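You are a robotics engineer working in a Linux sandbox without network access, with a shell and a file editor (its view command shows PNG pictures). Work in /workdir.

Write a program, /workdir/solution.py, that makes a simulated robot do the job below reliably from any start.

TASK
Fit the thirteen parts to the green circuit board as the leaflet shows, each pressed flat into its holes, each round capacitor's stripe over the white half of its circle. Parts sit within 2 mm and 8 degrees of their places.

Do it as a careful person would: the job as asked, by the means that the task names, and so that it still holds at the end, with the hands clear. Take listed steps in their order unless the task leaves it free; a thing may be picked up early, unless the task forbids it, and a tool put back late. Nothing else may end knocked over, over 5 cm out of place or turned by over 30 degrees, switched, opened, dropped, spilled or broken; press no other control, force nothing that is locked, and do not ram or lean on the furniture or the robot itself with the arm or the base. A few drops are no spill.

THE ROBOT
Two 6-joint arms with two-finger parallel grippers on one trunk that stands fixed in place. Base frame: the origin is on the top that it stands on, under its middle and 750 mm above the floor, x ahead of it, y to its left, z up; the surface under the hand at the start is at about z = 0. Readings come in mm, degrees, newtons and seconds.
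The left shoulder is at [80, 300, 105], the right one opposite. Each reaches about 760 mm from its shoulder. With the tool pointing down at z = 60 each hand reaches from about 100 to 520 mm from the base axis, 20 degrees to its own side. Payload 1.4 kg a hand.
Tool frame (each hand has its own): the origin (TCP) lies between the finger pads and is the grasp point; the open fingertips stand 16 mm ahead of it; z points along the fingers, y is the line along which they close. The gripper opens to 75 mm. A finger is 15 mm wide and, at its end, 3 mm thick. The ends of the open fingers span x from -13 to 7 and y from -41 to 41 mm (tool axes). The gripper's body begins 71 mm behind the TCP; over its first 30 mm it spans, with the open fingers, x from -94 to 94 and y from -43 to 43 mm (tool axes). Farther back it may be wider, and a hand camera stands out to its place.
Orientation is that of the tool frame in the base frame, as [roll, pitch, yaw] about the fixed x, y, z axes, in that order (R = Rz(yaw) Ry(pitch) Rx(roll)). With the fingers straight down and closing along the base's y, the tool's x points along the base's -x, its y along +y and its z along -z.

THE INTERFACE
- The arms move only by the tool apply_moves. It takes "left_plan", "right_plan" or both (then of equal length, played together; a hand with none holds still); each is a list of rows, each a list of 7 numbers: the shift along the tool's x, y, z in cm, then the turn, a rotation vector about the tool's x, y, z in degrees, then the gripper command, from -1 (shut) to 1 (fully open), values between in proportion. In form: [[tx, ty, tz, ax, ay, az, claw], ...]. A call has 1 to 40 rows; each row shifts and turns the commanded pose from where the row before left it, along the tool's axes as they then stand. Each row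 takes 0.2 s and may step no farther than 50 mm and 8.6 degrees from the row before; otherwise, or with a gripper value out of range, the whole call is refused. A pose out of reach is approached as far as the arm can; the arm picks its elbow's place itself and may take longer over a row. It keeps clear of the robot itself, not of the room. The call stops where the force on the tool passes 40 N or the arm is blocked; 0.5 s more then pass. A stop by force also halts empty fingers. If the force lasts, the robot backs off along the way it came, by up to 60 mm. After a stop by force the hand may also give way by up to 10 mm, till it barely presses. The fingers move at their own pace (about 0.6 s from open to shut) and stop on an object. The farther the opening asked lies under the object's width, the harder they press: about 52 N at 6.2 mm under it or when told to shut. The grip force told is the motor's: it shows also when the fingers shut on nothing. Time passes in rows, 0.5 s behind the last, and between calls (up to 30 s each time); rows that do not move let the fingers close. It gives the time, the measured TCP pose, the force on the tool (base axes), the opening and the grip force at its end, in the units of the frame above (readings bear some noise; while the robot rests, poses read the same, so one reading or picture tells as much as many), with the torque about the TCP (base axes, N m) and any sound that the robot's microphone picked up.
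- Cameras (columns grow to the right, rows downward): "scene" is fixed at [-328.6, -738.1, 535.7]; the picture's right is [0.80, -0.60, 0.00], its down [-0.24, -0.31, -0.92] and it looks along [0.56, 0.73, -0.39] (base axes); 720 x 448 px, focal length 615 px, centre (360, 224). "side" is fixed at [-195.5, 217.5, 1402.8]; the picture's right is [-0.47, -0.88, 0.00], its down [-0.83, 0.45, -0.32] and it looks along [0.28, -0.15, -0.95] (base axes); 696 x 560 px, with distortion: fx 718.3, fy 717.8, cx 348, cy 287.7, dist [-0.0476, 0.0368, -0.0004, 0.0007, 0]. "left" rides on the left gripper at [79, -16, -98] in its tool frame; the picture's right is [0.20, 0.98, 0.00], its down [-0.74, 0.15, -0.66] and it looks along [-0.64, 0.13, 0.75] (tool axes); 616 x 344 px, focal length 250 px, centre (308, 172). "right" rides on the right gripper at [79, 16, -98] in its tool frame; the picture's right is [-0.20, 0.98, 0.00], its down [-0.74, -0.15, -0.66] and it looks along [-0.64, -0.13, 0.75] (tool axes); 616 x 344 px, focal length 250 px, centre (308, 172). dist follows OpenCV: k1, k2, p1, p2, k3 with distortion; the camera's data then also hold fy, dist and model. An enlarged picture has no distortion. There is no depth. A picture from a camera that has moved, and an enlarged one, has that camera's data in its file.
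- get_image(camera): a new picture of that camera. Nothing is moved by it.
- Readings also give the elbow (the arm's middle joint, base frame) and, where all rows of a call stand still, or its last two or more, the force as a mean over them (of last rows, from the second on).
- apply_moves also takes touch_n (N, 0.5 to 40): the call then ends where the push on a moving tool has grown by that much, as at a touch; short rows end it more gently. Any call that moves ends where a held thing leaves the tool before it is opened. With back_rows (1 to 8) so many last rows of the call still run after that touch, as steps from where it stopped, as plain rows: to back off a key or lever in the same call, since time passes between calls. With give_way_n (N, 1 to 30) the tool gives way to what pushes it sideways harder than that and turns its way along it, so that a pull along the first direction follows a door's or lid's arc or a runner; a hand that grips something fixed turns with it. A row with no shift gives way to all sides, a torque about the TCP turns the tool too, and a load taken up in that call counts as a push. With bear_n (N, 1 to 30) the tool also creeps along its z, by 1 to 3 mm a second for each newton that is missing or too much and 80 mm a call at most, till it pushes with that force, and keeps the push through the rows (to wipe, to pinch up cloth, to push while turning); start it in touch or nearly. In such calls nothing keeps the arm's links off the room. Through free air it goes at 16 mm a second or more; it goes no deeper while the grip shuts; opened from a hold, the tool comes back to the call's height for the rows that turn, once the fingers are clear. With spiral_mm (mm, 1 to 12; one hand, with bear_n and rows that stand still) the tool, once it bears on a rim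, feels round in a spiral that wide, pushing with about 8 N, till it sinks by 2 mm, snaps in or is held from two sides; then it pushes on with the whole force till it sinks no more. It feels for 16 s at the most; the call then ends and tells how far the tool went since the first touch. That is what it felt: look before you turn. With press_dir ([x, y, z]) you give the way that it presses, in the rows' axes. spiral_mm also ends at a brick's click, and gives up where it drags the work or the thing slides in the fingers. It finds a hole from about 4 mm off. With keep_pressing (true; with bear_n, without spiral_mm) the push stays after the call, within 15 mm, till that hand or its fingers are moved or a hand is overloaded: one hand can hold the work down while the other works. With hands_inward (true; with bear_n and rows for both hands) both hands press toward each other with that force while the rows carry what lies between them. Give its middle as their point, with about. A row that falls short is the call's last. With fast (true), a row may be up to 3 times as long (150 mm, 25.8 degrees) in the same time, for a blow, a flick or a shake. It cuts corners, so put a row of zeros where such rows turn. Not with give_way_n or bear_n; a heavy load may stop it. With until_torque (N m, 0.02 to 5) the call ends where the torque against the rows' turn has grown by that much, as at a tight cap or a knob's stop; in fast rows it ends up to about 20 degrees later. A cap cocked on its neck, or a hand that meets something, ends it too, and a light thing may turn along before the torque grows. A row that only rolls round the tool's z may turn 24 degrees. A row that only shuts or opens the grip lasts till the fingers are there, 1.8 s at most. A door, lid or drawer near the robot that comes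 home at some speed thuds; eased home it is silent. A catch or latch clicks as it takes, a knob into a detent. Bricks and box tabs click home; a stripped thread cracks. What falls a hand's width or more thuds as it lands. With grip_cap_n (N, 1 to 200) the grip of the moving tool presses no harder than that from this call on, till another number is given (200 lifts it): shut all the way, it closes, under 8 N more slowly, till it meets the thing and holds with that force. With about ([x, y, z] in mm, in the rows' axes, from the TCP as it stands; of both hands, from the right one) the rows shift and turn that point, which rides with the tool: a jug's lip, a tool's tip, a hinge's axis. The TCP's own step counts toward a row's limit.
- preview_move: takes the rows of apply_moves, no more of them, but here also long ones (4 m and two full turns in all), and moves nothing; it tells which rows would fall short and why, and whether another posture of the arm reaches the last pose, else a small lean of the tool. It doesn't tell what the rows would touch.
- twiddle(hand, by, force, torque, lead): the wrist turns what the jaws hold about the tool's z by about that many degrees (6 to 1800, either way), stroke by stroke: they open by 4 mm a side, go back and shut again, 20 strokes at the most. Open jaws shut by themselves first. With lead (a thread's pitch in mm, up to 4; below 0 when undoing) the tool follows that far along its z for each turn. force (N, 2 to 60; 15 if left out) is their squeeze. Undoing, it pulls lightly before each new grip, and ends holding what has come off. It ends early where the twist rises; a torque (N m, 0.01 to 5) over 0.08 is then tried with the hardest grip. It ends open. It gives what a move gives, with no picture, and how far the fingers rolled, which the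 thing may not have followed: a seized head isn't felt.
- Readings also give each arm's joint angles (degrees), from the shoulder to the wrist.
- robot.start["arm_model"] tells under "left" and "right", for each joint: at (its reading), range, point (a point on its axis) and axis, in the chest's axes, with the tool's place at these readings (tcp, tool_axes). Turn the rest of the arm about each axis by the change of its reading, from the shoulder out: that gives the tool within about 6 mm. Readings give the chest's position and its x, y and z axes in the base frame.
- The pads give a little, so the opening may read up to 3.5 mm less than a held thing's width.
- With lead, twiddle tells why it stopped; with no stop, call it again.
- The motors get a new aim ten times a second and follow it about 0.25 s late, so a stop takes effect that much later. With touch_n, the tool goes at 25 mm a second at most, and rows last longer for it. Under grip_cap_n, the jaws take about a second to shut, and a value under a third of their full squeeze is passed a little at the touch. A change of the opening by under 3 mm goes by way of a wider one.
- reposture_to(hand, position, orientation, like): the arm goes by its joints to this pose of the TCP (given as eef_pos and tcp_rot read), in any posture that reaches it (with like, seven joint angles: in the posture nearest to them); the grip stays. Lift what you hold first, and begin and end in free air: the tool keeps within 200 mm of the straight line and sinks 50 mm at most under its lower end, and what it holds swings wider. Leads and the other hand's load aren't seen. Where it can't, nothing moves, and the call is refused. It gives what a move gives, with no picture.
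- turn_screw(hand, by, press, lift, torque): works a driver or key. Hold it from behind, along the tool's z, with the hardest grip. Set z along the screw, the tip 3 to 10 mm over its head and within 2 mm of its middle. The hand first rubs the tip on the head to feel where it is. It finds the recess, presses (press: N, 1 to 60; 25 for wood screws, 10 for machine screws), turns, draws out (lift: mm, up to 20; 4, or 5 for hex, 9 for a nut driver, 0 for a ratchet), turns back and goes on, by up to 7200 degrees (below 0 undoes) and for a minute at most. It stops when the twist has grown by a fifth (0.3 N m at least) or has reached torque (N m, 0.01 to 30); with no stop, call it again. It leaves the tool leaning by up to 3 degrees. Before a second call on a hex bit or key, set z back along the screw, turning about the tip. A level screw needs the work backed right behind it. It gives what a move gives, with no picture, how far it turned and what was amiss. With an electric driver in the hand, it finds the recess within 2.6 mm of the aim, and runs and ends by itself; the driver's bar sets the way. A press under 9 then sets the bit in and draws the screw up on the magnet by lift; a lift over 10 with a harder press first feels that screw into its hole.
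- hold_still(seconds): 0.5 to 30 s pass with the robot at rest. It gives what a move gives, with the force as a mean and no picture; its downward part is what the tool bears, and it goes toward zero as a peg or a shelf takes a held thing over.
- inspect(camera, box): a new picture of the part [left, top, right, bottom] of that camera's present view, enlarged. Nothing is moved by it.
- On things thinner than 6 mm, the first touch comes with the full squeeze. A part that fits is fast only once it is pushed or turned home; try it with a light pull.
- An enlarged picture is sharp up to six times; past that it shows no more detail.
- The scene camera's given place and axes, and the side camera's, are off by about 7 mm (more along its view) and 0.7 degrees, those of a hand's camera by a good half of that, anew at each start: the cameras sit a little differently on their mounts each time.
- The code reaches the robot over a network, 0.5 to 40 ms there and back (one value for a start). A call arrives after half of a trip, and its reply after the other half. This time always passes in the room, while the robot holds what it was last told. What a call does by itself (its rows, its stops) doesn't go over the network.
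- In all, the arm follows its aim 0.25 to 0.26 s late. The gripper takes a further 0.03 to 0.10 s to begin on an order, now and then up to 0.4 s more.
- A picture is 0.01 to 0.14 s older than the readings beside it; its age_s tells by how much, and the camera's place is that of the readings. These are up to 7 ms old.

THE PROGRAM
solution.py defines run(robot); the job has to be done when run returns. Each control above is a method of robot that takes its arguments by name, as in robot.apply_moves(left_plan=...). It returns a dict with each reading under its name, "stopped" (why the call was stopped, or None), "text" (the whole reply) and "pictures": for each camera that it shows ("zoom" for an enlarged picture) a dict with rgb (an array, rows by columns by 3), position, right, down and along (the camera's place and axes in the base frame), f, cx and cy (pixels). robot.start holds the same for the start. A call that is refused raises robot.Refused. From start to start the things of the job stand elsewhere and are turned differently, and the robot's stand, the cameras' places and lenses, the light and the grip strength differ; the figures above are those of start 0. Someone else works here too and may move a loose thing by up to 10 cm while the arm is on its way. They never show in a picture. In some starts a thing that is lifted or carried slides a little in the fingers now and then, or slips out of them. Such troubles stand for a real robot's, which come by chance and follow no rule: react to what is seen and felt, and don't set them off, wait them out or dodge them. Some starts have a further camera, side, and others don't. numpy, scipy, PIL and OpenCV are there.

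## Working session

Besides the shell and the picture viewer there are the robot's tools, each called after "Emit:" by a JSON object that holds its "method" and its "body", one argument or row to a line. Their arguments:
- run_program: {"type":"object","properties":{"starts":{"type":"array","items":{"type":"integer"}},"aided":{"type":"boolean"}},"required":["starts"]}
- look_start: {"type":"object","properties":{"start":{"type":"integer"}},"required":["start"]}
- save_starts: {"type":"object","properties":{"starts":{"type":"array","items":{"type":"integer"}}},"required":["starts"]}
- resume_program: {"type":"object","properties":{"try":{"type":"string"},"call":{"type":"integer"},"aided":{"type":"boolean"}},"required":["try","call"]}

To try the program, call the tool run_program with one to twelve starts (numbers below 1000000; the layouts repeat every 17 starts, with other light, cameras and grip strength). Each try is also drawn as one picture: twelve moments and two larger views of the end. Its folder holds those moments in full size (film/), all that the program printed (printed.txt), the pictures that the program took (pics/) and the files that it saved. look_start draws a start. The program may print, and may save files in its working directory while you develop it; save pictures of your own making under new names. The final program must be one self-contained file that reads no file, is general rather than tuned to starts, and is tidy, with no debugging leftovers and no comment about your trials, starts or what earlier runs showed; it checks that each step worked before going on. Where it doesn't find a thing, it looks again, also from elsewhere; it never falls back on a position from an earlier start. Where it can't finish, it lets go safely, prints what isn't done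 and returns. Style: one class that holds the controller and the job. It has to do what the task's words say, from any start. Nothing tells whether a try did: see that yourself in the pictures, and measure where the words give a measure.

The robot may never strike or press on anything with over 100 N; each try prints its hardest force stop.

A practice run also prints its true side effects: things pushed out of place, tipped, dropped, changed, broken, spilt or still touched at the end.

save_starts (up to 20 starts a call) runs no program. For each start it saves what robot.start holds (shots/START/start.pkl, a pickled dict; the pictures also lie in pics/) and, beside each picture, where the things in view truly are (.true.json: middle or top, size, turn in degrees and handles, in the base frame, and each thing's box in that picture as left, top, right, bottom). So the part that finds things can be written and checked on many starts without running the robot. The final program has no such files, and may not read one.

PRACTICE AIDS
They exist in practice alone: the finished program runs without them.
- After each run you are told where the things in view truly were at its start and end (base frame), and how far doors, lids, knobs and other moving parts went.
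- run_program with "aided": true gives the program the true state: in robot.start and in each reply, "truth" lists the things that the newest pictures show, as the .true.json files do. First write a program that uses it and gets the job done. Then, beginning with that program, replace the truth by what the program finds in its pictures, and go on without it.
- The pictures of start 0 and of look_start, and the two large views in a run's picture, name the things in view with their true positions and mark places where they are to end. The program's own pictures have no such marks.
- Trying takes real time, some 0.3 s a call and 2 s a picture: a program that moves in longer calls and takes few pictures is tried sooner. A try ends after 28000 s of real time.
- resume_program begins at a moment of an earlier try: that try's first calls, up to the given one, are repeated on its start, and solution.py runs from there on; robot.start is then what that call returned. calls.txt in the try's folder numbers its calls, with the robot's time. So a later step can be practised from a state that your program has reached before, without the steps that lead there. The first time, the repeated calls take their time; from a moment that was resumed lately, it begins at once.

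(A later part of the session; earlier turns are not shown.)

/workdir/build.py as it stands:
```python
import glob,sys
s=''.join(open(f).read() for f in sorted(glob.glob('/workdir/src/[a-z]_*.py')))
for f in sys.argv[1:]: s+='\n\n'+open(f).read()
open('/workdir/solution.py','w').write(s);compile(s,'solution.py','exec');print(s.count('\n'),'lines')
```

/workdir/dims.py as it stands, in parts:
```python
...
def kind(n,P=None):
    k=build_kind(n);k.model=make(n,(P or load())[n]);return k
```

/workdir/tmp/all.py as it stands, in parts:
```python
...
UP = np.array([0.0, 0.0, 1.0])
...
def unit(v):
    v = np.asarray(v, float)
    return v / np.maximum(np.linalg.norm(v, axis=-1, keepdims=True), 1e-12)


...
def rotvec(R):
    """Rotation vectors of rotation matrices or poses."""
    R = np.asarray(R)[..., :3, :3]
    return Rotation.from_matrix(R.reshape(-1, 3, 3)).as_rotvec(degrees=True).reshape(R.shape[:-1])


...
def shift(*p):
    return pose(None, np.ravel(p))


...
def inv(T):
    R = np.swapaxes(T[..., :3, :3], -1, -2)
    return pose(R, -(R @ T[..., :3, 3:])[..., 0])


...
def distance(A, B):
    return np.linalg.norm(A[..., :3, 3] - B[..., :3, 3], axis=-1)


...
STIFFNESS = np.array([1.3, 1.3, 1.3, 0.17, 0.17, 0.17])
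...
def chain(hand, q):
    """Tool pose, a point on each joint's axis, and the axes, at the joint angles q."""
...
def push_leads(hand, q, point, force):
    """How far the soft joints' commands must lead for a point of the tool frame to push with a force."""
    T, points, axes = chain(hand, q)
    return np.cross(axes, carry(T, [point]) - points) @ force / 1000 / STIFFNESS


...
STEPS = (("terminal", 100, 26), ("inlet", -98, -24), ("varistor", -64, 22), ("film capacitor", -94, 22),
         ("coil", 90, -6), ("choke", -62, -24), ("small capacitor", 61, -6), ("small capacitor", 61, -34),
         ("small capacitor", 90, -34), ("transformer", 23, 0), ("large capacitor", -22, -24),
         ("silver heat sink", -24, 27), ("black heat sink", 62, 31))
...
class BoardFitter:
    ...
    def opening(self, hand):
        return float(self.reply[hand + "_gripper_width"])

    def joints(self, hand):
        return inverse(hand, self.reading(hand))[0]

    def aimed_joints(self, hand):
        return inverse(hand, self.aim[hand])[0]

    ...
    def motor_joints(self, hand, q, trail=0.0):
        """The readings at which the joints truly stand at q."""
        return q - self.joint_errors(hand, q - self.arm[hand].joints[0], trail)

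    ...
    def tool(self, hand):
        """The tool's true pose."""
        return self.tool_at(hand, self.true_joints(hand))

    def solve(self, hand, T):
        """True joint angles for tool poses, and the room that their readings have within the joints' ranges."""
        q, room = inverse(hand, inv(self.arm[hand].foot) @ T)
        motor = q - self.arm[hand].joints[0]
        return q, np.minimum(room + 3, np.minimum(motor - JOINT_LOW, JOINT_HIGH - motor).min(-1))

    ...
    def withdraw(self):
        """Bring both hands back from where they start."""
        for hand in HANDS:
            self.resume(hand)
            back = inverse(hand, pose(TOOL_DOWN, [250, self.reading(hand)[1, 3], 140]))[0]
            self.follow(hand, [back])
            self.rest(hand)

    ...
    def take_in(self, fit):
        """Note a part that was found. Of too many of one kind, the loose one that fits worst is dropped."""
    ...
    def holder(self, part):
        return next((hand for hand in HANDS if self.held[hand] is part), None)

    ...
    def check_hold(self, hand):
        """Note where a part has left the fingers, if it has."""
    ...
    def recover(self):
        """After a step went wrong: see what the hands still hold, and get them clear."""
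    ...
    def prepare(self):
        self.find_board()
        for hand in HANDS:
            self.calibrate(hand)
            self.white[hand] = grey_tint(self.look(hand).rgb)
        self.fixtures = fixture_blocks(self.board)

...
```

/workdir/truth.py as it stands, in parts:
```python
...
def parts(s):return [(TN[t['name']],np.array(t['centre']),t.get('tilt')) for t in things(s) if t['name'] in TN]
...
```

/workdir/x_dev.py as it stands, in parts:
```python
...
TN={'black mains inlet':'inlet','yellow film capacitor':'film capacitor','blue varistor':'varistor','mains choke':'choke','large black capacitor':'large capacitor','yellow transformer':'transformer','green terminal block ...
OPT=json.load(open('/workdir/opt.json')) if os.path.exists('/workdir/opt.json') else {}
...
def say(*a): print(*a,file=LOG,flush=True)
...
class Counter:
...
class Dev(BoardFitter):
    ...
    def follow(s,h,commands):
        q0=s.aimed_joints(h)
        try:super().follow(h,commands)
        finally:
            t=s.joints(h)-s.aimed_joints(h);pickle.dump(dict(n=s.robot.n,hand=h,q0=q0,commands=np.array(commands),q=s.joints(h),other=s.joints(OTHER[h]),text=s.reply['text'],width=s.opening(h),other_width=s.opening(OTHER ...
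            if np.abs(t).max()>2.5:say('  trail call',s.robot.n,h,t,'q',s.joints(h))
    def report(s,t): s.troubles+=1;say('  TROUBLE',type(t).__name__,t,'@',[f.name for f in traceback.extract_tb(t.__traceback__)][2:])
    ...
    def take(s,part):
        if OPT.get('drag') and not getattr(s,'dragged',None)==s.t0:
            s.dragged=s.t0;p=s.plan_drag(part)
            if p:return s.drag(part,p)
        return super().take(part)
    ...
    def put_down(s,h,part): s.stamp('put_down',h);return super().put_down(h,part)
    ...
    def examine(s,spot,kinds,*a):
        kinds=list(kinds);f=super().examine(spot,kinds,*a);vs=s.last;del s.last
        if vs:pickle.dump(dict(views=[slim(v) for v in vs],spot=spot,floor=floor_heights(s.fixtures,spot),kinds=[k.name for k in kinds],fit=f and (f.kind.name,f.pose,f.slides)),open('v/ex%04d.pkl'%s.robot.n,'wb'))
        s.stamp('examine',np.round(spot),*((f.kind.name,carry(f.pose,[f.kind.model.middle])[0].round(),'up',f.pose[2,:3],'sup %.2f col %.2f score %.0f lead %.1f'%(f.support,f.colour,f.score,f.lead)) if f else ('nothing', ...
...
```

```bash
cd /workdir && export OMP_NUM_THREADS=1
cat > x_pull.py <<'E'
SPOTS={4:[('transformer',339,633)],5:[('inlet',335,479)],6:[('transformer',334,152)],7:[('small capacitor',186,-159)],9:[('terminal',358,-181),('coil',222,-172)],12:[('small capacitor',188,-177)],14:[('coil',272,-372)],15:[('transformer',339,233)]}
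START=int(os.getcwd().split('start')[-1])
class Pull(Dev):
    def strain(s,hand,q,point,force,torque,hold=2):
        lead=push_leads(hand,q,point,force)+chain(hand,q)[2]@torque/STIFFNESS
        goal=s.motor_joints(hand,q,-lead)+lead
        s.follow(hand,np.r_[np.linspace(s.aimed_joints(hand),goal,5)[1:],[goal]*hold])
    def rise(s,hand,height):
        if height!=55:return super().rise(hand,height)
        part=s.held[hand];T=s.T0;q=s.solve(hand,T)[0];mode=OPT['mode'];y=unit(T[:3,1]*(1,1,0));x=np.cross(y,UP);z3=np.zeros(3)
        phases=dict(A=[(32*UP,z3,30)],
            B=[(22*UP+22*k*y,0.5*k*np.cross(UP,y),2) for k in(1,-1)],
            C=[(28*UP,0.9*k*UP,2) for k in(1,-1)],
            D=[(28*UP,1.2*k*np.cross(UP,y),2) for k in(1,-1)],
            E=[(24*UP+20*k*x,0.4*k*np.cross(UP,x),2) for k in(1,-1)],
            F=[(8*UP+32*k*y,0.6*k*np.cross(UP,y),2) for k in(1,-1)])
        for m in mode:
          for cycle in range(4):
            for force,torque,hold in phases[m]:
                try:s.strain(hand,q,np.array([0,0,8.]),force,torque,hold)
                except Trouble as t:
                    say('   strain trouble',t)
                    if not s.held[hand]:raise
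                E=s.tool(hand)@inv(T);say('   strain',m,cycle,'moved',(s.tool(hand)-T)[:3,3],'turn',rotvec(E),'F',s.reply[hand+'_wrist_force'],'M',s.reply[hand+'_torque'],'open',s.opening(hand))
                if (s.tool(hand)-T)[2,3]>25 or distance(s.tool(hand),T)>40:
                    say('   FREE');s.check_hold(hand);return super().rise(hand,20)
            s.follow(hand,[s.joints(hand)]*2);r=s.robot.get_image(camera=hand)
            say('     relaxed',(s.tool(hand)-T)[:3,3],rotvec(s.tool(hand)@inv(T)),[(t['centre'],t['yaw'],t['tilt']) for t in r.get('truth',[]) if TN.get(t['name'])==part.kind.name and np.linalg.norm(np.array(t['centre'])-T[:3,3])<50])
            if (s.tool(hand)-T)[2,3]>9:break
          else:continue
          break
        s.follow(hand,[s.joints(hand)])
    def grasp(s,h,part,P):
        super().grasp(h,part,P);s.T0=s.tool(h)
def run(robot):
    c=Pull(Counter(robot))
    try:
        c.withdraw();c.prepare()
        for name,x,y in SPOTS[START%17]:
            for k in range(3):
                try:
                    c.parts=[];fit=c.examine(np.array([x,y,20.]),[c.kinds[name]],8.0);c.take_in(fit);part=c.parts[0]
                    part.slot=next(shift(u,v,0) for n,u,v in STEPS if n==name);c.take(part);say('TAKEN',name);c.put_down(c.holder(part),part);break
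                except Trouble as t:
                    c.report(t);c.recover()
                    if c.holder(part):break
    except BaseException:say(traceback.format_exc())
E
cat > opt.json <<'E'
{"mode":"BCDE","74":{"mode":"A"},"91":{"mode":"B"},"108":{"mode":"C"},"125":{"mode":"D"},"142":{"mode":"E"},"159":{"mode":"F"}}
E
python3 build.py x_dev.py x_pull.py; python3 -c "print([s%17 for s in (74,91,108,125,142,159,73,75,77,63,65,66)])"
```

```text
2909 lines
[6, 6, 6, 6, 6, 6, 5, 7, 9, 12, 14, 15]
```

Emit:
{"method": "run_program", "body": {
  "starts": [74,91,108,125,142,159,73,75,77,63,65,66],
  "aided": true
}}

```text
start 74: the program ran to its end; ended at 357 s after 257 calls; force stops 0; side effects: none; picture: runs/028_start74/film.png
truly, at the start (base frame, mm): black mains inlet middle [229.0, 305.0, 8.0], turned -77.0 degrees; yellow film capacitor middle [36.0, 73.0, 5.0], turned -109.0 degrees; blue varistor middle [372.0, 77.0, 4.0], turned 179.0 degrees; mains choke middle [159.0, -53.0, 14.0], turned -15.0 degrees; large black capacitor middle [101.0, -48.0, 18.0], turned -36.0 degrees; silver heat sink middle [354.0, 308.0, 7.0], turned 69.0 degrees; yellow transformer middle [334.0, 152.0, 27.0], turned -80.0 degrees; black heat sink middle [130.0, -395.0, 7.0], turned 124.0 degrees; green terminal block middle [127.0, 23.0, 6.0], turned 52.0 degrees; copper rod coil middle [134.0, -182.0, 7.0], turned 163.0 degrees; small green capacitor middle [350.0, -10.0, 6.0], turned -148.0 degrees; small green capacitor middle [431.0, -313.0, 6.0], turned -54.0 degrees; small green capacitor middle [115.0, -229.0, 6.0], turned -43.0 degrees; small spares box middle [445.0, 299.0, 51.0], turned -91.0 degrees; small spares box middle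 [448.0, 235.0, 51.0], turned -90.0 degrees; small spares box middle [451.0, 363.0, 51.0], turned -92.0 degrees
truly, at the end (base frame, mm): black mains inlet middle [229.0, 305.0, 8.0], turned -77.0 degrees; yellow film capacitor middle [36.0, 73.0, 5.0], turned -109.0 degrees; blue varistor middle [372.0, 77.0, 4.0], turned 179.0 degrees; mains choke middle [159.0, -53.0, 14.0], turned -15.0 degrees; large black capacitor middle [101.0, -48.0, 18.0], turned -36.0 degrees; silver heat sink middle [354.0, 308.0, 7.0], turned 69.0 degrees; yellow transformer middle [335.0, 152.0, 29.0], turned -80.0 degrees; black heat sink middle [130.0, -395.0, 7.0], turned 124.0 degrees; green terminal block middle [127.0, 23.0, 6.0], turned 52.0 degrees; copper rod coil middle [134.0, -182.0, 7.0], turned 163.0 degrees; small green capacitor middle [350.0, -10.0, 6.0], turned -148.0 degrees; small green capacitor middle [431.0, -313.0, 6.0], turned -54.0 degrees; small green capacitor middle [115.0, -229.0, 6.0], turned -43.0 degrees; small spares box middle [448.0, 235.0, 51.0], turned -90.0 degrees; small spares box middle [445.0, 235.0, 17.0], turned -92.0 degrees; small spares box middle [445.0, 299.0, 51.0], turned -91.0 degrees

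start 91: the program ran to its end; ended at 307 s after 248 calls; force stops 0; side effects: none; picture: runs/028_start91/film.png
truly, at the start (base frame, mm): black mains inlet middle [229.0, 305.0, 8.0], turned -77.0 degrees; yellow film capacitor middle [36.0, 73.0, 5.0], turned -109.0 degrees; blue varistor middle [372.0, 77.0, 4.0], turned 179.0 degrees; mains choke middle [159.0, -53.0, 14.0], turned -15.0 degrees; large black capacitor middle [101.0, -48.0, 18.0], turned -36.0 degrees; silver heat sink middle [354.0, 308.0, 7.0], turned 69.0 degrees; yellow transformer middle [334.0, 152.0, 27.0], turned -80.0 degrees; black heat sink middle [130.0, -395.0, 7.0], turned 124.0 degrees; green terminal block middle [127.0, 23.0, 6.0], turned 52.0 degrees; copper rod coil middle [134.0, -182.0, 7.0], turned 163.0 degrees; small green capacitor middle [350.0, -10.0, 6.0], turned -148.0 degrees; small green capacitor middle [431.0, -313.0, 6.0], turned -54.0 degrees; small green capacitor middle [115.0, -229.0, 6.0], turned -43.0 degrees; small spares box middle [445.0, 299.0, 51.0], turned -91.0 degrees; small spares box middle [448.0, 235.0, 51.0], turned -90.0 degrees; small spares box middle [451.0, 363.0, 51.0], turned -92.0 degrees
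truly, at the end (base frame, mm): black mains inlet middle [229.0, 305.0, 8.0], turned -77.0 degrees; yellow film capacitor middle [36.0, 73.0, 5.0], turned -109.0 degrees; blue varistor middle [372.0, 77.0, 4.0], turned 179.0 degrees; mains choke middle [159.0, -53.0, 14.0], turned -15.0 degrees; large black capacitor middle [101.0, -48.0, 18.0], turned -36.0 degrees; silver heat sink middle [354.0, 308.0, 7.0], turned 69.0 degrees; yellow transformer middle [335.0, 152.0, 28.0], turned -80.0 degrees; black heat sink middle [130.0, -395.0, 7.0], turned 124.0 degrees; green terminal block middle [127.0, 23.0, 6.0], turned 52.0 degrees; copper rod coil middle [134.0, -182.0, 7.0], turned 163.0 degrees; small green capacitor middle [350.0, -10.0, 6.0], turned -148.0 degrees; small green capacitor middle [431.0, -313.0, 6.0], turned -54.0 degrees; small green capacitor middle [115.0, -229.0, 6.0], turned -43.0 degrees; small spares box middle [448.0, 235.0, 51.0], turned -90.0 degrees; small spares box middle [445.0, 235.0, 17.0], turned -92.0 degrees; small spares box middle [445.0, 299.0, 51.0], turned -91.0 degrees

start 108: the program ran to its end; ended at 335 s after 273 calls; force stops 0; side effects: none; picture: runs/028_start108/film.png
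truly, at the start (base frame, mm): black mains inlet middle [229.0, 305.0, 8.0], turned -77.0 degrees; yellow film capacitor middle [36.0, 73.0, 5.0], turned -109.0 degrees; blue varistor middle [372.0, 77.0, 4.0], turned 179.0 degrees; mains choke middle [159.0, -53.0, 14.0], turned -15.0 degrees; large black capacitor middle [101.0, -48.0, 18.0], turned -36.0 degrees; silver heat sink middle [354.0, 308.0, 7.0], turned 69.0 degrees; yellow transformer middle [334.0, 152.0, 27.0], turned -80.0 degrees; black heat sink middle [130.0, -395.0, 7.0], turned 124.0 degrees; green terminal block middle [127.0, 23.0, 6.0], turned 52.0 degrees; copper rod coil middle [134.0, -182.0, 7.0], turned 163.0 degrees; small green capacitor middle [350.0, -10.0, 6.0], turned -148.0 degrees; small green capacitor middle [431.0, -313.0, 6.0], turned -54.0 degrees; small green capacitor middle [115.0, -229.0, 6.0], turned -43.0 degrees; small spares box middle [445.0, 299.0, 51.0], turned -91.0 degrees; small spares box middle [448.0, 235.0, 51.0], turned -90.0 degrees; small spares box middle [451.0, 363.0, 51.0], turned -92.0 degrees
truly, at the end (base frame, mm): black mains inlet middle [229.0, 305.0, 8.0], turned -77.0 degrees; yellow film capacitor middle [36.0, 73.0, 5.0], turned -109.0 degrees; blue varistor middle [372.0, 77.0, 4.0], turned 179.0 degrees; mains choke middle [159.0, -53.0, 14.0], turned -15.0 degrees; large black capacitor middle [101.0, -48.0, 18.0], turned -36.0 degrees; silver heat sink middle [354.0, 308.0, 7.0], turned 69.0 degrees; yellow transformer middle [335.0, 152.0, 28.0], turned -80.0 degrees; black heat sink middle [130.0, -395.0, 7.0], turned 124.0 degrees; green terminal block middle [127.0, 23.0, 6.0], turned 52.0 degrees; copper rod coil middle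 [134.0, -182.0, 7.0], turned 163.0 degrees; small green capacitor middle [350.0, -10.0, 6.0], turned -148.0 degrees; small green capacitor middle [431.0, -313.0, 6.0], turned -54.0 degrees; small green capacitor middle [115.0, -229.0, 6.0], turned -43.0 degrees; small spares box middle [448.0, 235.0, 51.0], turned -90.0 degrees; small spares box middle [445.0, 235.0, 17.0], turned -92.0 degrees; small spares box middle [445.0, 299.0, 51.0], turned -91.0 degrees

start 125: the program ran to its end; ended at 319 s after 270 calls; force stops 0; side effects: none; picture: runs/028_start125/film.png
truly, at the start (base frame, mm): black mains inlet middle [229.0, 305.0, 8.0], turned -77.0 degrees; yellow film capacitor middle [36.0, 73.0, 5.0], turned -109.0 degrees; blue varistor middle [372.0, 77.0, 4.0], turned 179.0 degrees; mains choke middle [159.0, -53.0, 14.0], turned -15.0 degrees; large black capacitor middle [101.0, -48.0, 18.0], turned -36.0 degrees; silver heat sink middle [354.0, 308.0, 7.0], turned 69.0 degrees; yellow transformer middle [334.0, 152.0, 27.0], turned -80.0 degrees; black heat sink middle [130.0, -395.0, 7.0], turned 124.0 degrees; green terminal block middle [127.0, 23.0, 6.0], turned 52.0 degrees; copper rod coil middle [134.0, -182.0, 7.0], turned 163.0 degrees; small green capacitor middle [350.0, -10.0, 6.0], turned -148.0 degrees; small green capacitor middle [431.0, -313.0, 6.0], turned -54.0 degrees; small green capacitor middle [115.0, -229.0, 6.0], turned -43.0 degrees; small spares box middle [445.0, 299.0, 51.0], turned -91.0 degrees; small spares box middle [448.0, 235.0, 51.0], turned -90.0 degrees; small spares box middle [451.0, 363.0, 51.0], turned -92.0 degrees
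truly, at the end (base frame, mm): black mains inlet middle [229.0, 305.0, 8.0], turned -77.0 degrees; yellow film capacitor middle [36.0, 73.0, 5.0], turned -109.0 degrees; blue varistor middle [372.0, 77.0, 4.0], turned 179.0 degrees; mains choke middle [159.0, -53.0, 14.0], turned -15.0 degrees; large black capacitor middle [101.0, -48.0, 18.0], turned -36.0 degrees; silver heat sink middle [354.0, 308.0, 7.0], turned 69.0 degrees; yellow transformer middle [335.0, 152.0, 28.0], turned -80.0 degrees; black heat sink middle [130.0, -395.0, 7.0], turned 124.0 degrees; green terminal block middle [127.0, 23.0, 6.0], turned 52.0 degrees; copper rod coil middle [134.0, -182.0, 7.0], turned 163.0 degrees; small green capacitor middle [350.0, -10.0, 6.0], turned -148.0 degrees; small green capacitor middle [431.0, -313.0, 6.0], turned -54.0 degrees; small green capacitor middle [115.0, -229.0, 6.0], turned -43.0 degrees; small spares box middle [448.0, 235.0, 51.0], turned -90.0 degrees; small spares box middle [445.0, 235.0, 17.0], turned -92.0 degrees; small spares box middle [445.0, 299.0, 51.0], turned -91.0 degrees

start 142: the program ran to its end; ended at 319 s after 245 calls; force stops 0; side effects: none; picture: runs/028_start142/film.png
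truly, at the start (base frame, mm): black mains inlet middle [229.0, 305.0, 8.0], turned -77.0 degrees; yellow film capacitor middle [36.0, 73.0, 5.0], turned -109.0 degrees; blue varistor middle [372.0, 77.0, 4.0], turned 179.0 degrees; mains choke middle [159.0, -53.0, 14.0], turned -15.0 degrees; large black capacitor middle [101.0, -48.0, 18.0], turned -36.0 degrees; silver heat sink middle [354.0, 308.0, 7.0], turned 69.0 degrees; yellow transformer middle [334.0, 152.0, 27.0], turned -80.0 degrees; black heat sink middle [130.0, -395.0, 7.0], turned 124.0 degrees; green terminal block middle [127.0, 23.0, 6.0], turned 52.0 degrees; copper rod coil middle [134.0, -182.0, 7.0], turned 163.0 degrees; small green capacitor middle [350.0, -10.0, 6.0], turned -148.0 degrees; small green capacitor middle [431.0, -313.0, 6.0], turned -54.0 degrees; small green capacitor middle [115.0, -229.0, 6.0], turned -43.0 degrees; small spares box middle [445.0, 299.0, 51.0], turned -91.0 degrees; small spares box middle [448.0, 235.0, 51.0], turned -90.0 degrees; small spares box middle [451.0, 363.0, 51.0], turned -92.0 degrees
truly, at the end (base frame, mm): black mains inlet middle [229.0, 305.0, 8.0], turned -77.0 degrees; yellow film capacitor middle [36.0, 73.0, 5.0], turned -109.0 degrees; blue varistor middle [372.0, 77.0, 4.0], turned 179.0 degrees; mains choke middle [159.0, -53.0, 14.0], turned -15.0 degrees; large black capacitor middle [101.0, -48.0, 18.0], turned -36.0 degrees; silver heat sink middle [354.0, 308.0, 7.0], turned 69.0 degrees; yellow transformer middle [335.0, 152.0, 28.0], turned -80.0 degrees; black heat sink middle [130.0, -395.0, 7.0], turned 124.0 degrees; green terminal block middle [127.0, 23.0, 6.0], turned 52.0 degrees; copper rod coil middle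 [134.0, -182.0, 7.0], turned 163.0 degrees; small green capacitor middle [350.0, -10.0, 6.0], turned -148.0 degrees; small green capacitor middle [431.0, -313.0, 6.0], turned -54.0 degrees; small green capacitor middle [115.0, -229.0, 6.0], turned -43.0 degrees; small spares box middle [448.0, 235.0, 51.0], turned -90.0 degrees; small spares box middle [445.0, 235.0, 17.0], turned -92.0 degrees; small spares box middle [445.0, 299.0, 51.0], turned -91.0 degrees

start 159: the program ran to its end; ended at 334 s after 253 calls; force stops 0; side effects: none; picture: runs/028_start159/film.png
truly, at the start (base frame, mm): black mains inlet middle [229.0, 305.0, 8.0], turned -77.0 degrees; yellow film capacitor middle [36.0, 73.0, 5.0], turned -109.0 degrees; blue varistor middle [372.0, 77.0, 4.0], turned 179.0 degrees; mains choke middle [159.0, -53.0, 14.0], turned -15.0 degrees; large black capacitor middle [101.0, -48.0, 18.0], turned -36.0 degrees; silver heat sink middle [354.0, 308.0, 7.0], turned 69.0 degrees; yellow transformer middle [334.0, 152.0, 27.0], turned -80.0 degrees; black heat sink middle [130.0, -395.0, 7.0], turned 124.0 degrees; green terminal block middle [127.0, 23.0, 6.0], turned 52.0 degrees; copper rod coil middle [134.0, -182.0, 7.0], turned 163.0 degrees; small green capacitor middle [350.0, -10.0, 6.0], turned -148.0 degrees; small green capacitor middle [431.0, -313.0, 6.0], turned -54.0 degrees; small green capacitor middle [115.0, -229.0, 6.0], turned -43.0 degrees; small spares box middle [445.0, 299.0, 51.0], turned -91.0 degrees; small spares box middle [448.0, 235.0, 51.0], turned -90.0 degrees; small spares box middle [451.0, 363.0, 51.0], turned -92.0 degrees
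truly, at the end (base frame, mm): black mains inlet middle [229.0, 305.0, 8.0], turned -77.0 degrees; yellow film capacitor middle [36.0, 73.0, 5.0], turned -109.0 degrees; blue varistor middle [372.0, 77.0, 4.0], turned 179.0 degrees; mains choke middle [159.0, -53.0, 14.0], turned -15.0 degrees; large black capacitor middle [101.0, -48.0, 18.0], turned -36.0 degrees; silver heat sink middle [354.0, 308.0, 7.0], turned 69.0 degrees; yellow transformer middle [335.0, 152.0, 28.0], turned -80.0 degrees; green terminal block middle [127.0, 23.0, 6.0], turned 52.0 degrees; copper rod coil middle [134.0, -182.0, 7.0], turned 163.0 degrees; small green capacitor middle [350.0, -10.0, 6.0], turned -148.0 degrees; small green capacitor middle [431.0, -313.0, 6.0], turned -54.0 degrees; small green capacitor middle [115.0, -229.0, 6.0], turned -43.0 degrees; small spares box middle [448.0, 235.0, 51.0], turned -90.0 degrees; small spares box middle [445.0, 235.0, 17.0], turned -92.0 degrees; small spares box middle [445.0, 299.0, 51.0], turned -91.0 degrees; small spares box middle [451.0, 299.0, 17.0], turned -88.0 degrees

start 73: the program ran to its end; ended at 345 s after 300 calls; force stops 0; side effects: none; picture: runs/028_start73/film.png
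truly, at the start (base frame, mm): black mains inlet middle [335.0, 479.0, 20.0], turned -173.0 degrees; yellow film capacitor middle [288.0, 328.0, 5.0], turned 91.0 degrees; blue varistor middle [169.0, 265.0, 4.0], turned 117.0 degrees; mains choke middle [195.0, 210.0, 14.0], turned 109.0 degrees; large black capacitor middle [110.0, 399.0, 18.0], turned 30.0 degrees; silver heat sink middle [196.0, 545.0, 7.0], turned -138.0 degrees; yellow transformer middle [133.0, 198.0, 17.0], turned 174.0 degrees; black heat sink middle [386.0, -147.0, 11.0], turned -139.0 degrees; green terminal block middle [153.0, -158.0, 6.0], turned 71.0 degrees; copper rod coil middle [208.0, -166.0, 7.0], turned -86.0 degrees; small green capacitor middle [261.0, -246.0, 6.0], turned -120.0 degrees; small green capacitor middle [218.0, 38.0, 6.0], turned 137.0 degrees; small green capacitor middle [119.0, 90.0, 6.0], turned 12.0 degrees; yellow-label wall adapter middle [346.0, -304.0, 13.0], turned -94.0 degrees; yellow-ring barrel plug middle [352.0, -363.0, 6.0], turned -94.0 degrees; leaflet middle [506.0, 190.0, 133.0], turned -90.0 degrees
truly, at the end (base frame, mm): black mains inlet middle [126.0, 24.0, 8.0], turned -137.0 degrees; yellow film capacitor middle [288.0, 328.0, 5.0], turned 91.0 degrees; blue varistor middle [169.0, 265.0, 4.0], turned 117.0 degrees; mains choke middle [195.0, 210.0, 14.0], turned 109.0 degrees; large black capacitor middle [110.0, 399.0, 18.0], turned 30.0 degrees; silver heat sink middle [196.0, 545.0, 7.0], turned -138.0 degrees; yellow transformer middle [133.0, 198.0, 17.0], turned 174.0 degrees; black heat sink middle [386.0, -147.0, 11.0], turned -139.0 degrees; green terminal block middle [153.0, -158.0, 6.0], turned 71.0 degrees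; copper rod coil middle [208.0, -166.0, 7.0], turned -86.0 degrees; small green capacitor middle [261.0, -246.0, 6.0], turned -120.0 degrees; small green capacitor middle [218.0, 38.0, 6.0], turned 137.0 degrees; small green capacitor middle [119.0, 90.0, 6.0], turned 12.0 degrees; red-label wall adapter middle [346.0, -439.0, 13.0], turned -87.0 degrees; yellow-label adapter lead middle [249.0, -331.0, 4.0]; yellow-label wall adapter middle [346.0, -304.0, 13.0], turned -94.0 degrees

start 75: the program ran to its end; ended at 247 s after 220 calls; force stops 0; side effects: none; picture: runs/028_start75/film.png
truly, at the start (base frame, mm): black mains inlet middle [88.0, -13.0, 8.0], turned 130.0 degrees; yellow film capacitor middle [145.0, 179.0, 5.0], turned -111.0 degrees; blue varistor middle [38.0, 166.0, 4.0], turned 163.0 degrees; mains choke middle [169.0, 91.0, 14.0], turned 61.0 degrees; large black capacitor middle [128.0, 376.0, 18.0], turned 104.0 degrees; silver heat sink middle [365.0, 147.0, 8.0], turned 55.0 degrees; yellow transformer middle [347.0, 396.0, 17.0], turned -134.0 degrees; black heat sink middle [147.0, -57.0, 7.0], turned -71.0 degrees; green terminal block middle [7.0, -160.0, 6.0], turned 121.0 degrees; copper rod coil middle [296.0, -340.0, 7.0], turned 42.0 degrees; small green capacitor middle [481.0, -214.0, 6.0], turned 95.0 degrees; small green capacitor middle [178.0, -71.0, 6.0], turned -162.0 degrees; small green capacitor middle [186.0, -159.0, 25.0], turned 46.0 degrees; small spares box middle [448.0, 335.0, 51.0], turned -90.0 degrees; small spares box middle [445.0, 335.0, 17.0], turned -92.0 degrees; small spares box middle [445.0, 399.0, 51.0], turned -91.0 degrees
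truly, at the end (base frame, mm): black mains inlet middle [88.0, -13.0, 8.0], turned 130.0 degrees; yellow film capacitor middle [145.0, 179.0, 5.0], turned -111.0 degrees; blue varistor middle [38.0, 166.0, 4.0], turned 163.0 degrees; mains choke middle [169.0, 91.0, 14.0], turned 61.0 degrees; large black capacitor middle [128.0, 376.0, 18.0], turned 104.0 degrees; silver heat sink middle [365.0, 147.0, 8.0], turned 55.0 degrees; yellow transformer middle [347.0, 396.0, 17.0], turned -134.0 degrees; black heat sink middle [147.0, -57.0, 7.0], turned -71.0 degrees; green terminal block middle [7.0, -160.0, 6.0], turned 121.0 degrees; copper rod coil middle [296.0, -340.0, 7.0], turned 42.0 degrees; small green capacitor middle [481.0, -214.0, 6.0], turned 95.0 degrees; small green capacitor middle [178.0, -71.0, 6.0], turned -162.0 degrees; small green capacitor middle [117.0, 5.0, 6.0], turned -132.0 degrees; small spares box middle [448.0, 527.0, 51.0], turned -88.0 degrees; small spares box middle [445.0, 591.0, 51.0], turned -89.0 degrees; small spares box middle [451.0, 463.0, 51.0], turned -92.0 degrees

start 77: the program ran to its end; ended at 276 s after 227 calls; force stops 0; side effects: none; picture: runs/028_start77/film.png
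truly, at the start (base frame, mm): black mains inlet middle [79.0, 103.0, 8.0], turned -166.0 degrees; yellow film capacitor middle [347.0, 284.0, 19.0], turned 141.0 degrees; blue varistor middle [194.0, 379.0, 4.0], turned 155.0 degrees; mains choke middle [170.0, 136.0, 14.0], turned -97.0 degrees; large black capacitor middle [135.0, 45.0, 18.0], turned 64.0 degrees; silver heat sink middle [149.0, 275.0, 7.0], turned -72.0 degrees; yellow transformer middle [242.0, 440.0, 17.0], turned -64.0 degrees; black heat sink middle [303.0, -114.0, 18.0], turned 21.0 degrees; green terminal block middle [358.0, -181.0, 20.0], turned 145.0 degrees; copper rod coil middle [222.0, -172.0, 23.0], turned -180.0 degrees; small green capacitor middle [231.0, -374.0, 6.0], turned 159.0 degrees; small green capacitor middle [182.0, 45.0, 6.0], turned 154.0 degrees; small green capacitor middle [142.0, -57.0, 6.0], turned -28.0 degrees; small spares box middle [448.0, 335.0, 51.0], turned -90.0 degrees; small spares box middle [445.0, 335.0, 17.0], turned -92.0 degrees; small spares box middle [445.0, 399.0, 51.0], turned -91.0 degrees
truly, at the end (base frame, mm): black mains inlet middle [79.0, 103.0, 8.0], turned -166.0 degrees; yellow film capacitor middle [347.0, 284.0, 19.0], turned 141.0 degrees; blue varistor middle [194.0, 379.0, 4.0], turned 155.0 degrees; mains choke middle [170.0, 136.0, 14.0], turned -97.0 degrees; large black capacitor middle [156.0, 71.0, 13.0], turned -108.0 degrees; silver heat sink middle [149.0, 275.0, 7.0], turned -72.0 degrees; yellow transformer middle [242.0, 440.0, 17.0], turned -64.0 degrees; black heat sink middle [303.0, -114.0, 18.0], turned 21.0 degrees; green terminal block middle [140.0, 4.0, 6.0], turned -41.0 degrees; copper rod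 coil middle [160.0, 31.0, 7.0], turned 160.0 degrees; small green capacitor middle [231.0, -374.0, 6.0], turned 159.0 degrees; small green capacitor middle [183.0, 44.0, 6.0], turned 154.0 degrees; small green capacitor middle [142.0, -57.0, 6.0], turned -28.0 degrees; small spares box middle [448.0, 527.0, 51.0], turned -88.0 degrees; small spares box middle [451.0, 463.0, 51.0], turned -92.0 degrees; small spares box middle [445.0, 591.0, 51.0], turned -89.0 degrees

start 63: the program ran to its end; ended at 231 s after 212 calls; force stops 0; side effects: none; picture: runs/028_start63/film.png
truly, at the start (base frame, mm): black mains inlet middle [170.0, 122.0, 8.0], turned 178.0 degrees; yellow film capacitor middle [173.0, 40.0, 5.0], turned 93.0 degrees; blue varistor middle [184.0, 430.0, 4.0], turned -115.0 degrees; mains choke middle [136.0, -38.0, 14.0], turned 25.0 degrees; large black capacitor middle [26.0, 166.0, 18.0], turned -123.0 degrees; silver heat sink middle [305.0, 420.0, 7.0], turned -60.0 degrees; yellow transformer middle [121.0, 190.0, 17.0], turned 51.0 degrees; black heat sink middle [111.0, 74.0, 7.0], turned -7.0 degrees; green terminal block middle [199.0, -62.0, 9.0], turned -67.0 degrees; copper rod coil middle [392.0, -247.0, 7.0], turned -125.0 degrees; small green capacitor middle [188.0, -177.0, 25.0], turned -37.0 degrees; small green capacitor middle [397.0, -317.0, 6.0], turned -179.0 degrees; small green capacitor middle [100.0, -161.0, 6.0], turned -93.0 degrees; small spares box middle [448.0, 335.0, 51.0], turned -90.0 degrees; small spares box middle [445.0, 335.0, 17.0], turned -92.0 degrees; small spares box middle [445.0, 399.0, 51.0], turned -91.0 degrees
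truly, at the end (base frame, mm): black mains inlet middle [170.0, 122.0, 8.0], turned 178.0 degrees; yellow film capacitor middle [173.0, 40.0, 5.0], turned 93.0 degrees; blue varistor middle [184.0, 430.0, 4.0], turned -115.0 degrees; mains choke middle [136.0, -38.0, 14.0], turned 25.0 degrees; large black capacitor middle [26.0, 166.0, 18.0], turned -123.0 degrees; silver heat sink middle [305.0, 420.0, 7.0], turned -60.0 degrees; yellow transformer middle [121.0, 190.0, 17.0], turned 51.0 degrees; black heat sink middle [111.0, 74.0, 7.0], turned -7.0 degrees; green terminal block middle [199.0, -62.0, 9.0], turned -67.0 degrees; copper rod coil middle [392.0, -247.0, 7.0], turned -125.0 degrees; small green capacitor middle [136.0, -16.0, 14.0], turned 28.0 degrees; small green capacitor middle [397.0, -317.0, 6.0], turned -179.0 degrees; small green capacitor middle [100.0, -161.0, 6.0], turned -93.0 degrees; small spares box middle [448.0, 527.0, 51.0], turned -88.0 degrees; small spares box middle [451.0, 463.0, 51.0], turned -92.0 degrees; small spares box middle [445.0, 591.0, 51.0], turned -89.0 degrees

start 65: the program ran to its end; ended at 224 s after 195 calls; force stops 0; side effects: none; picture: runs/028_start65/film.png
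truly, at the start (base frame, mm): black mains inlet middle [241.0, 196.0, 8.0], turned -8.0 degrees; yellow film capacitor middle [52.0, 99.0, 5.0], turned -138.0 degrees; blue varistor middle [435.0, 61.0, 4.0], turned -84.0 degrees; mains choke middle [298.0, 214.0, 14.0], turned -12.0 degrees; large black capacitor middle [164.0, 38.0, 18.0], turned -58.0 degrees; silver heat sink middle [266.0, 40.0, 21.0], turned 62.0 degrees; yellow transformer middle [76.0, -108.0, 17.0], turned -136.0 degrees; black heat sink middle [231.0, -302.0, 18.0], turned 0.0 degrees; green terminal block middle [127.0, -499.0, 6.0], turned 164.0 degrees; copper rod coil middle [272.0, -372.0, 23.0], turned 18.0 degrees; small green capacitor middle [165.0, -271.0, 6.0], turned -180.0 degrees; small green capacitor middle [147.0, -201.0, 6.0], turned 48.0 degrees; small green capacitor middle [149.0, -132.0, 6.0], turned 121.0 degrees; small spares box middle [448.0, 327.0, 51.0], turned -88.0 degrees; small spares box middle [451.0, 263.0, 51.0], turned -92.0 degrees; small spares box middle [445.0, 327.0, 17.0], turned -90.0 degrees
truly, at the end (base frame, mm): black mains inlet middle [241.0, 196.0, 8.0], turned -8.0 degrees; yellow film capacitor middle [52.0, 99.0, 5.0], turned -138.0 degrees; blue varistor middle [435.0, 61.0, 4.0], turned -84.0 degrees; mains choke middle [298.0, 214.0, 14.0], turned -12.0 degrees; large black capacitor middle [164.0, 38.0, 18.0], turned -58.0 degrees; silver heat sink middle [266.0, 40.0, 21.0], turned 62.0 degrees; yellow transformer middle [76.0, -108.0, 17.0], turned -136.0 degrees; black heat sink middle [231.0, -302.0, 18.0], turned 0.0 degrees; green terminal block middle [127.0, -499.0, 6.0], turned 164.0 degrees; copper rod coil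 middle [116.0, -94.0, 7.0], turned 71.0 degrees; small green capacitor middle [165.0, -271.0, 6.0], turned -180.0 degrees; small green capacitor middle [147.0, -201.0, 6.0], turned 48.0 degrees; small green capacitor middle [149.0, -132.0, 6.0], turned 121.0 degrees; small spares box middle [445.0, 391.0, 51.0], turned -89.0 degrees; small spares box middle [451.0, 391.0, 17.0], turned -91.0 degrees; small spares box middle [448.0, 327.0, 51.0], turned -88.0 degrees

start 66: the program ran to its end; ended at 185 s after 166 calls; force stops 0; side effects: none; picture: runs/028_start66/film.png
truly, at the start (base frame, mm): black mains inlet middle [379.0, 374.0, 8.0], turned -127.0 degrees; yellow film capacitor middle [347.0, 468.0, 5.0], turned 1.0 degrees; blue varistor middle [170.0, 389.0, 4.0], turned -60.0 degrees; mains choke middle [119.0, 193.0, 14.0], turned -133.0 degrees; large black capacitor middle [150.0, 146.0, 18.0], turned -3.0 degrees; silver heat sink middle [180.0, 94.0, 7.0], turned 156.0 degrees; yellow transformer middle [339.0, 233.0, 27.0], turned 180.0 degrees; black heat sink middle [426.0, -286.0, 7.0], turned -90.0 degrees; green terminal block middle [495.0, -226.0, 6.0], turned 13.0 degrees; copper rod coil middle [149.0, -234.0, 7.0], turned 0.0 degrees; small green capacitor middle [273.0, -120.0, 6.0], turned 122.0 degrees; small green capacitor middle [124.0, -69.0, 6.0], turned -156.0 degrees; small green capacitor middle [113.0, 47.0, 6.0], turned -114.0 degrees; small spares box middle [448.0, 335.0, 51.0], turned -90.0 degrees; small spares box middle [445.0, 335.0, 17.0], turned -92.0 degrees; small spares box middle [445.0, 399.0, 51.0], turned -91.0 degrees
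truly, at the end (base frame, mm): black mains inlet middle [379.0, 374.0, 8.0], turned -127.0 degrees; yellow film capacitor middle [347.0, 468.0, 5.0], turned 1.0 degrees; blue varistor middle [170.0, 389.0, 4.0], turned -60.0 degrees; mains choke middle [119.0, 193.0, 14.0], turned -133.0 degrees; large black capacitor middle [150.0, 146.0, 18.0], turned -3.0 degrees; silver heat sink middle [180.0, 94.0, 7.0], turned 156.0 degrees; yellow transformer middle [386.0, 208.0, 24.0], turned -15.0 degrees; black heat sink middle [426.0, -286.0, 7.0], turned -90.0 degrees; green terminal block middle [495.0, -226.0, 6.0], turned 13.0 degrees; copper rod coil middle [149.0, -234.0, 7.0], turned 0.0 degrees; small green capacitor middle [273.0, -120.0, 6.0], turned 122.0 degrees; small green capacitor middle [124.0, -69.0, 6.0], turned -156.0 degrees; small green capacitor middle [113.0, 47.0, 6.0], turned -114.0 degrees; yellow-label adapter lead middle [249.0, -481.0, 4.0]; small spares box middle [448.0, 335.0, 51.0], turned -90.0 degrees; yellow-label wall adapter middle [346.0, -454.0, 13.0], turned -94.0 degrees
```

```bash
cd /workdir && for s in 74 91 108 125; do echo == $s; grep -v "?? call\|trail\|land\|fit \[" runs/028_start$s/log.txt | sed 's/  */ /g' | cut -c1-200 | head -24; done
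```

```text
== 74
[162 193s cpu 11] examine [334. 152. 20.] transformer [327. 151. 29.] up [-0.01 0. 1. ] sup 0.62 col 0.81 score 447 lead 94.7
 plan left cost 0.7 at [327. 151. 31.] up [-0.01 0. 1. ] tip [-2.3 0. 16.5] lean 10 open 52
[162 193s cpu 11] pick
 grasp opening 34.1 of 38.0 force 57
 strain A 0 moved [1.53 0.2 2.49] turn [ 0.46 0.05 -0.06] F [2.5, -0.5, -30.9] M [0.22, -0.03, -0.09] open 34.1
 relaxed [ 0.44 -0.89 0.54] [ 0.3 0.34 -0.15] [([335.0, 152.0, 27.0], -80.0, 0)]
 strain A 1 moved [1.68 0.43 2.58] turn [ 0.47 -0.06 -0.04] F [2.7, -1.7, -29.3] M [0.21, -0.04, -0.05] open 34.1
 relaxed [ 0.58 -1.09 0.94] [ 0.31 0.24 -0.28] [([335.0, 152.0, 28.0], -80.0, 0)]
 strain A 2 moved [1.44 0.06 2.78] turn [ 0.59 -0.05 -0.2 ] F [2.0, -0.8, -30.6] M [0.18, -0.12, -0.02] open 34.1
 relaxed [1.56 0.32 1.13] [ 0.31 0.14 -0.02] [([335.0, 152.0, 28.0], -80.0, 0)]
 strain A 3 moved [2.05 0.86 2.96] turn [ 0.49 -0.16 -0. ] F [2.4, -1.5, -29.8] M [0.19, -0.11, -0.02] open 34.1
 relaxed [ 0.86 -0.11 1.43] [ 0.32 0.15 -0.11] [([335.0, 152.0, 28.0], -80.0, 1)]
 TROUBLE Missing the transformer is stuck @ ['take', 'pick', 'pick']
[194 256s cpu 12] examine [334. 152. 20.] transformer [328. 151. 29.] up [-0.01 0.01 1. ] sup 0.64 col 0.84 score 433 lead 97.6
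 plan left cost 1.3 at [328. 151. 31.] up [-0.01 0.01 1. ] tip [-0. -0.2 15.6] lean 21 open 50
[194 256s cpu 12] pick
 grasp opening 35.2 of 36.0 force 58
 strain A 0 moved [1.95 1.04 2.87] turn [0.46 0.4 0.24] F [1.5, -1.1, -30.6] M [0.03, 0.03, 0.02] open 35.2
 relaxed [1.59 0.73 1.04] [0.27 0.6 0.35] [([335.0, 152.0, 28.0], -80.0, 1)]
 strain A 1 moved [1.63 0.52 2.85] turn [0.48 0.29 0.2 ] F [1.8, -1.4, -30.2] M [0.03, 0.06, 0.01] open 35.2
 relaxed [ 0.62 -0.19 0.93] [0.27 0.61 0.2 ] [([335.0, 152.0, 28.0], -80.0, 1)]
 strain A 2 moved [1.7 0.95 2.95] turn [0.48 0.29 0.22] F [1.5, -1.2, -28.8] M [0.05, 0.02, 0.05] open 35.2
 relaxed [ 0.47 -0.7 1.12] [0.29 0.5 0.15] [([335.0, 152.0, 28.0], -80.0, 1)]
 strain A 3 moved [1.5 0.56 3.13] turn [0.51 0.18 0.18] F [2.0, -1.4, -30.2] M [0.06, 0.1, 0.01] open 35.2
== 91
[162 183s cpu 8] examine [334. 152. 20.] transformer [327. 151. 29.] up [-0. 0.01 1. ] sup 0.62 col 0.83 score 440 lead 93.2
 plan left cost 0.7 at [327. 151. 31.] up [-0. 0.01 1. ] tip [-2.3 0. 16.5] lean 10 open 52
[162 183s cpu 8] pick
 grasp opening 34.3 of 38.0 force 57
 !! call 172 apply_moves stopped: stopped in row 10 (left hand): the arm was blocked; the commanded pose is now the measured one | time_s: 201.5 ; left_eef_pos: [337.7, 150.3, 49.7] ; left_tcp_rot: [1
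 strain trouble the left arm was stopped
 strain B 0 moved [0.62 0.62 0.34] turn [ 0.35 0.64 -0.16] F [0.3, -0.4, -1.0] M [0.11, 0.14, -0.06] open 34.3
 strain B 0 moved [-1.87 -1.09 1.03] turn [-0.14 1.46 -0.05] F [23.6, 2.1, -19.8] M [0.01, -0.2, 0.04] open 34.3
 relaxed [ 0.35 -0.29 0.46] [ 0.32 0.61 -0.21] [([334.0, 152.0, 27.0], -80.0, 0)]
 !! call 177 apply_moves stopped: stopped in row 10 (left hand): the arm was blocked; the commanded pose is now the measured one | time_s: 208.4 ; left_eef_pos: [337.3, 150.4, 49.7] ; left_tcp_rot: [1
 strain trouble the left arm was stopped
 strain B 1 moved [0.62 0.21 0.44] turn [ 0.47 0.56 -0.28] F [1.9, -0.9, -0.8] M [0.09, 0.12, -0.05] open 34.3
 strain B 1 moved [-1.69 -1.09 1.01] turn [-0.12 1.36 -0.14] F [21.6, 3.0, -19.6] M [0.09, -0.4, 0.09] open 34.3
 relaxed [ 0.57 -0.06 0.35] [ 0.34 0.51 -0.18] [([335.0, 152.0, 27.0], -80.0, 0)]
 !! call 182 apply_moves stopped: stopped in row 10 (left hand): the arm was blocked; the commanded pose is now the measured one | time_s: 215.2 ; left_eef_pos: [337.4, 150.3, 49.3] ; left_tcp_rot: [1
 strain trouble the left arm was stopped
 strain B 2 moved [0.56 0.03 0.34] turn [ 0.49 0.46 -0.27] F [0.9, -0.6, 0.2] M [0.08, 0.13, -0.07] open 34.3
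 strain B 2 moved [-1.72 -1. 1.29] turn [-0.11 1.27 -0.12] F [22.4, 1.8, -19.3] M [0.05, -0.35, 0.05] open 34.3
 relaxed [0.57 0.04 0.42] [ 0.35 0.41 -0.27] [([335.0, 152.0, 27.0], -80.0, 0)]
 !! call 187 apply_moves stopped: stopped in row 10 (left hand): the arm was blocked; the commanded pose is now the measured one | time_s: 222.0 ; left_eef_pos: [338.0, 150.4, 49.9] ; left_tcp_rot: [1
 strain trouble the left arm was stopped
 strain B 3 moved [0.64 0.46 0.51] turn [ 0.49 0.47 -0.27] F [0.2, -0.3, -1.9] M [0.08, 0.05, -0.03] open 34.3
 strain B 3 moved [-1.73 -1.23 1.08] turn [-0.11 1.27 -0.13] F [23.0, 3.1, -19.6] M [-0.1, -0.24, 0.02] open 34.3
 relaxed [ 0.68 -0.03 0.43] [ 0.35 0.41 -0.26] [([335.0, 152.0, 27.0], -80.0, 1)]
== 108
[162 188s cpu 10] examine [334. 152. 20.] transformer [327. 151. 28.] up [-0.01 0. 1. ] sup 0.61 col 0.79 score 427 lead 89.8
 plan left cost 1.0 at [327. 151. 31.] up [-0.01 0. 1. ] tip [-2.3 0. 16.5] lean 10 open 52
[162 188s cpu 10] pick
 grasp opening 34.3 of 38.0 force 57
 strain C 0 moved [1.22 1. 1.19] turn [ 0.57 0.36 -0.54] F [3.3, -1.0, -26.8] M [0.19, 0.03, -0.93] open 34.3
 strain C 0 moved [0.75 0.33 1.18] turn [0.48 0.4 0.27] F [0.9, -0.6, -26.6] M [0.17, -0.01, 0.8] open 34.3
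 relaxed [ 0.43 -1.07 0.3 ] [ 0.3 0.34 -0.34] [([334.0, 152.0, 27.0], -80.0, 0)]
 strain C 1 moved [1.43 0.79 1.37] turn [ 0.59 0.25 -0.63] F [3.4, -1.0, -25.9] M [0.2, 0.02, -0.9] open 34.3
 strain C 1 moved [0.92 0.38 1.29] turn [0.6 0.41 0.27] F [0.7, 0.1, -26.5] M [0.16, -0.05, 0.77] open 34.3
 relaxed [ 0.76 -0.7 0.41] [ 0.28 0.34 -0.3 ] [([335.0, 152.0, 27.0], -80.0, 0)]
 strain C 2 moved [1.53 0.91 1.47] turn [ 0.59 0.26 -0.62] F [4.1, -1.9, -26.4] M [0.23, 0.01, -0.89] open 34.3
 strain C 2 moved [0.86 0.14 1.28] turn [0.62 0.3 0.27] F [2.5, -0.5, -26.7] M [0.13, -0.02, 0.81] open 34.3
 relaxed [ 0.91 -0.68 0.61] [ 0.3 0.24 -0.27] [([335.0, 152.0, 27.0], -80.0, 0)]
 strain C 3 moved [1.55 0.9 1.27] turn [ 0.59 0.25 -0.62] F [1.4, -1.7, -26.4] M [0.19, -0.1, -0.9] open 34.3
 strain C 3 moved [1.05 0.37 1.38] turn [0.61 0.31 0.18] F [1.9, -0.5, -26.8] M [0.17, -0.06, 0.8] open 34.3
 relaxed [ 0.55 -1.03 0.81] [ 0.29 0.25 -0.41] [([335.0, 152.0, 28.0], -80.0, 0)]
 TROUBLE Missing the transformer is stuck @ ['take', 'pick', 'pick']
[198 234s cpu 11] examine [334. 152. 20.] transformer [328. 151. 28.] up [-0.01 0. 1. ] sup 0.65 col 0.82 score 409 lead 95.5
 plan left cost 1.3 at [328. 151. 31.] up [-0.01 0. 1. ] tip [-0. -0.2 15.6] lean 20 open 50
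[198 234s cpu 11] pick
 grasp opening 35.4 of 36.0 force 57
 strain C 0 moved [0.01 1.86 0.9 ] turn [ 0.68 0.94 -0.25] F [2.5, -1.5, -25.4] M [0.05, 0.13, -0.85] open 35.4
 strain C 0 moved [0.67 1.63 0.98] turn [0.64 0.58 0.51] F [2.2, -0.3, -25.7] M [-0.24, 0.04, 0.86] open 35.4
 relaxed [0.63 0.21 0.19] [ 0.3 0.7 -0.07] [([335.0, 152.0, 28.0], -80.0, 1)]
== 125
[161 177s cpu 10] examine [334. 152. 20.] transformer [327. 151. 28.] up [-0. 0. 1.] sup 0.64 col 0.81 score 435 lead 85.0
 plan left cost 1.1 at [327. 151. 30.] up [-0. 0. 1.] tip [-2.3 0. 16.5] lean 10 open 52
[161 177s cpu 10] pick
 grasp opening 34.3 of 38.0 force 57
 strain D 0 moved [0.38 0.72 0.57] turn [ 0.53 0.75 -0.01] F [5.4, -2.1, -25.8] M [0.36, -0.17, -0.05] open 34.3
 strain D 0 moved [1.52 1.88 1.34] turn [1.01 0.29 0.05] F [1.3, -2.6, -25.6] M [0.06, 0.4, 0.02] open 34.3
 relaxed [ 0.74 0.49 -0.39] [0.5 0.52 0.02] [([334.0, 152.0, 27.0], -80.0, 0)]
 strain D 1 moved [0.46 0.81 0.65] turn [0.55 0.65 0. ] F [5.8, -2.5, -25.5] M [0.36, -0.25, -0.04] open 34.3
 strain D 1 moved [1.62 1.77 1.34] turn [ 1. 0.29 -0.06] F [1.3, -2.6, -26.6] M [0.04, 0.31, 0.03] open 34.3
 relaxed [ 1.4 1.25 -0.08] [0.51 0.41 0.09] [([335.0, 152.0, 27.0], -80.0, 0)]
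 strain D 2 moved [0.8 1.08 0.84] turn [0.56 0.56 0.03] F [5.4, -1.1, -25.6] M [0.39, -0.24, -0.04] open 34.3
 strain D 2 moved [2.31 2.7 1.64] turn [1. 0.29 0.11] F [-0.9, -1.9, -27.9] M [0.11, 0.19, -0.01] open 34.3
 relaxed [ 1.37 0.62 -0.1 ] [0.51 0.41 0. ] [([335.0, 152.0, 27.0], -80.0, 0)]
 strain D 3 moved [0.36 0.45 0.83] turn [ 0.57 0.55 -0.01] F [5.4, -1.0, -25.7] M [0.36, -0.23, -0.04] open 34.3
 strain D 3 moved [1.84 2.01 1.42] turn [ 1.02 0.19 -0.04] F [0.2, -1.7, -27.8] M [0.07, 0.29, 0.02] open 34.3
 relaxed [ 1.27 0.79 -0.1 ] [0.51 0.43 0.06] [([335.0, 152.0, 28.0], -80.0, 0)]
 TROUBLE Missing the transformer is stuck @ ['take', 'pick', 'pick']
[195 221s cpu 12] examine [334. 152. 20.] transformer [328. 150. 28.] up [-0.01 0.01 1. ] sup 0.60 col 0.77 score 370 lead 79.8
 plan left cost 1.3 at [328. 150. 30.] up [-0.01 0.01 1. ] tip [-0. -0.2 15.6] lean 21 open 50
[195 221s cpu 12] pick
 grasp opening 35.3 of 36.0 force 57
 strain D 0 moved [2.61 1.19 1.58] turn [0.36 0.27 0. ] F [1.7, -0.1, -24.9] M [0.45, -0.09, -0.19] open 35.3
 strain D 0 moved [0.46 1.54 1. ] turn [0.61 0.65 0.22] F [4.1, -5.0, -25.5] M [-0.26, 0.27, 0.13] open 35.3
 relaxed [-0.1 -0.41 0.04] [ 0.23 0.66 -0.16] [([335.0, 152.0, 28.0], -80.0, 1)]
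```

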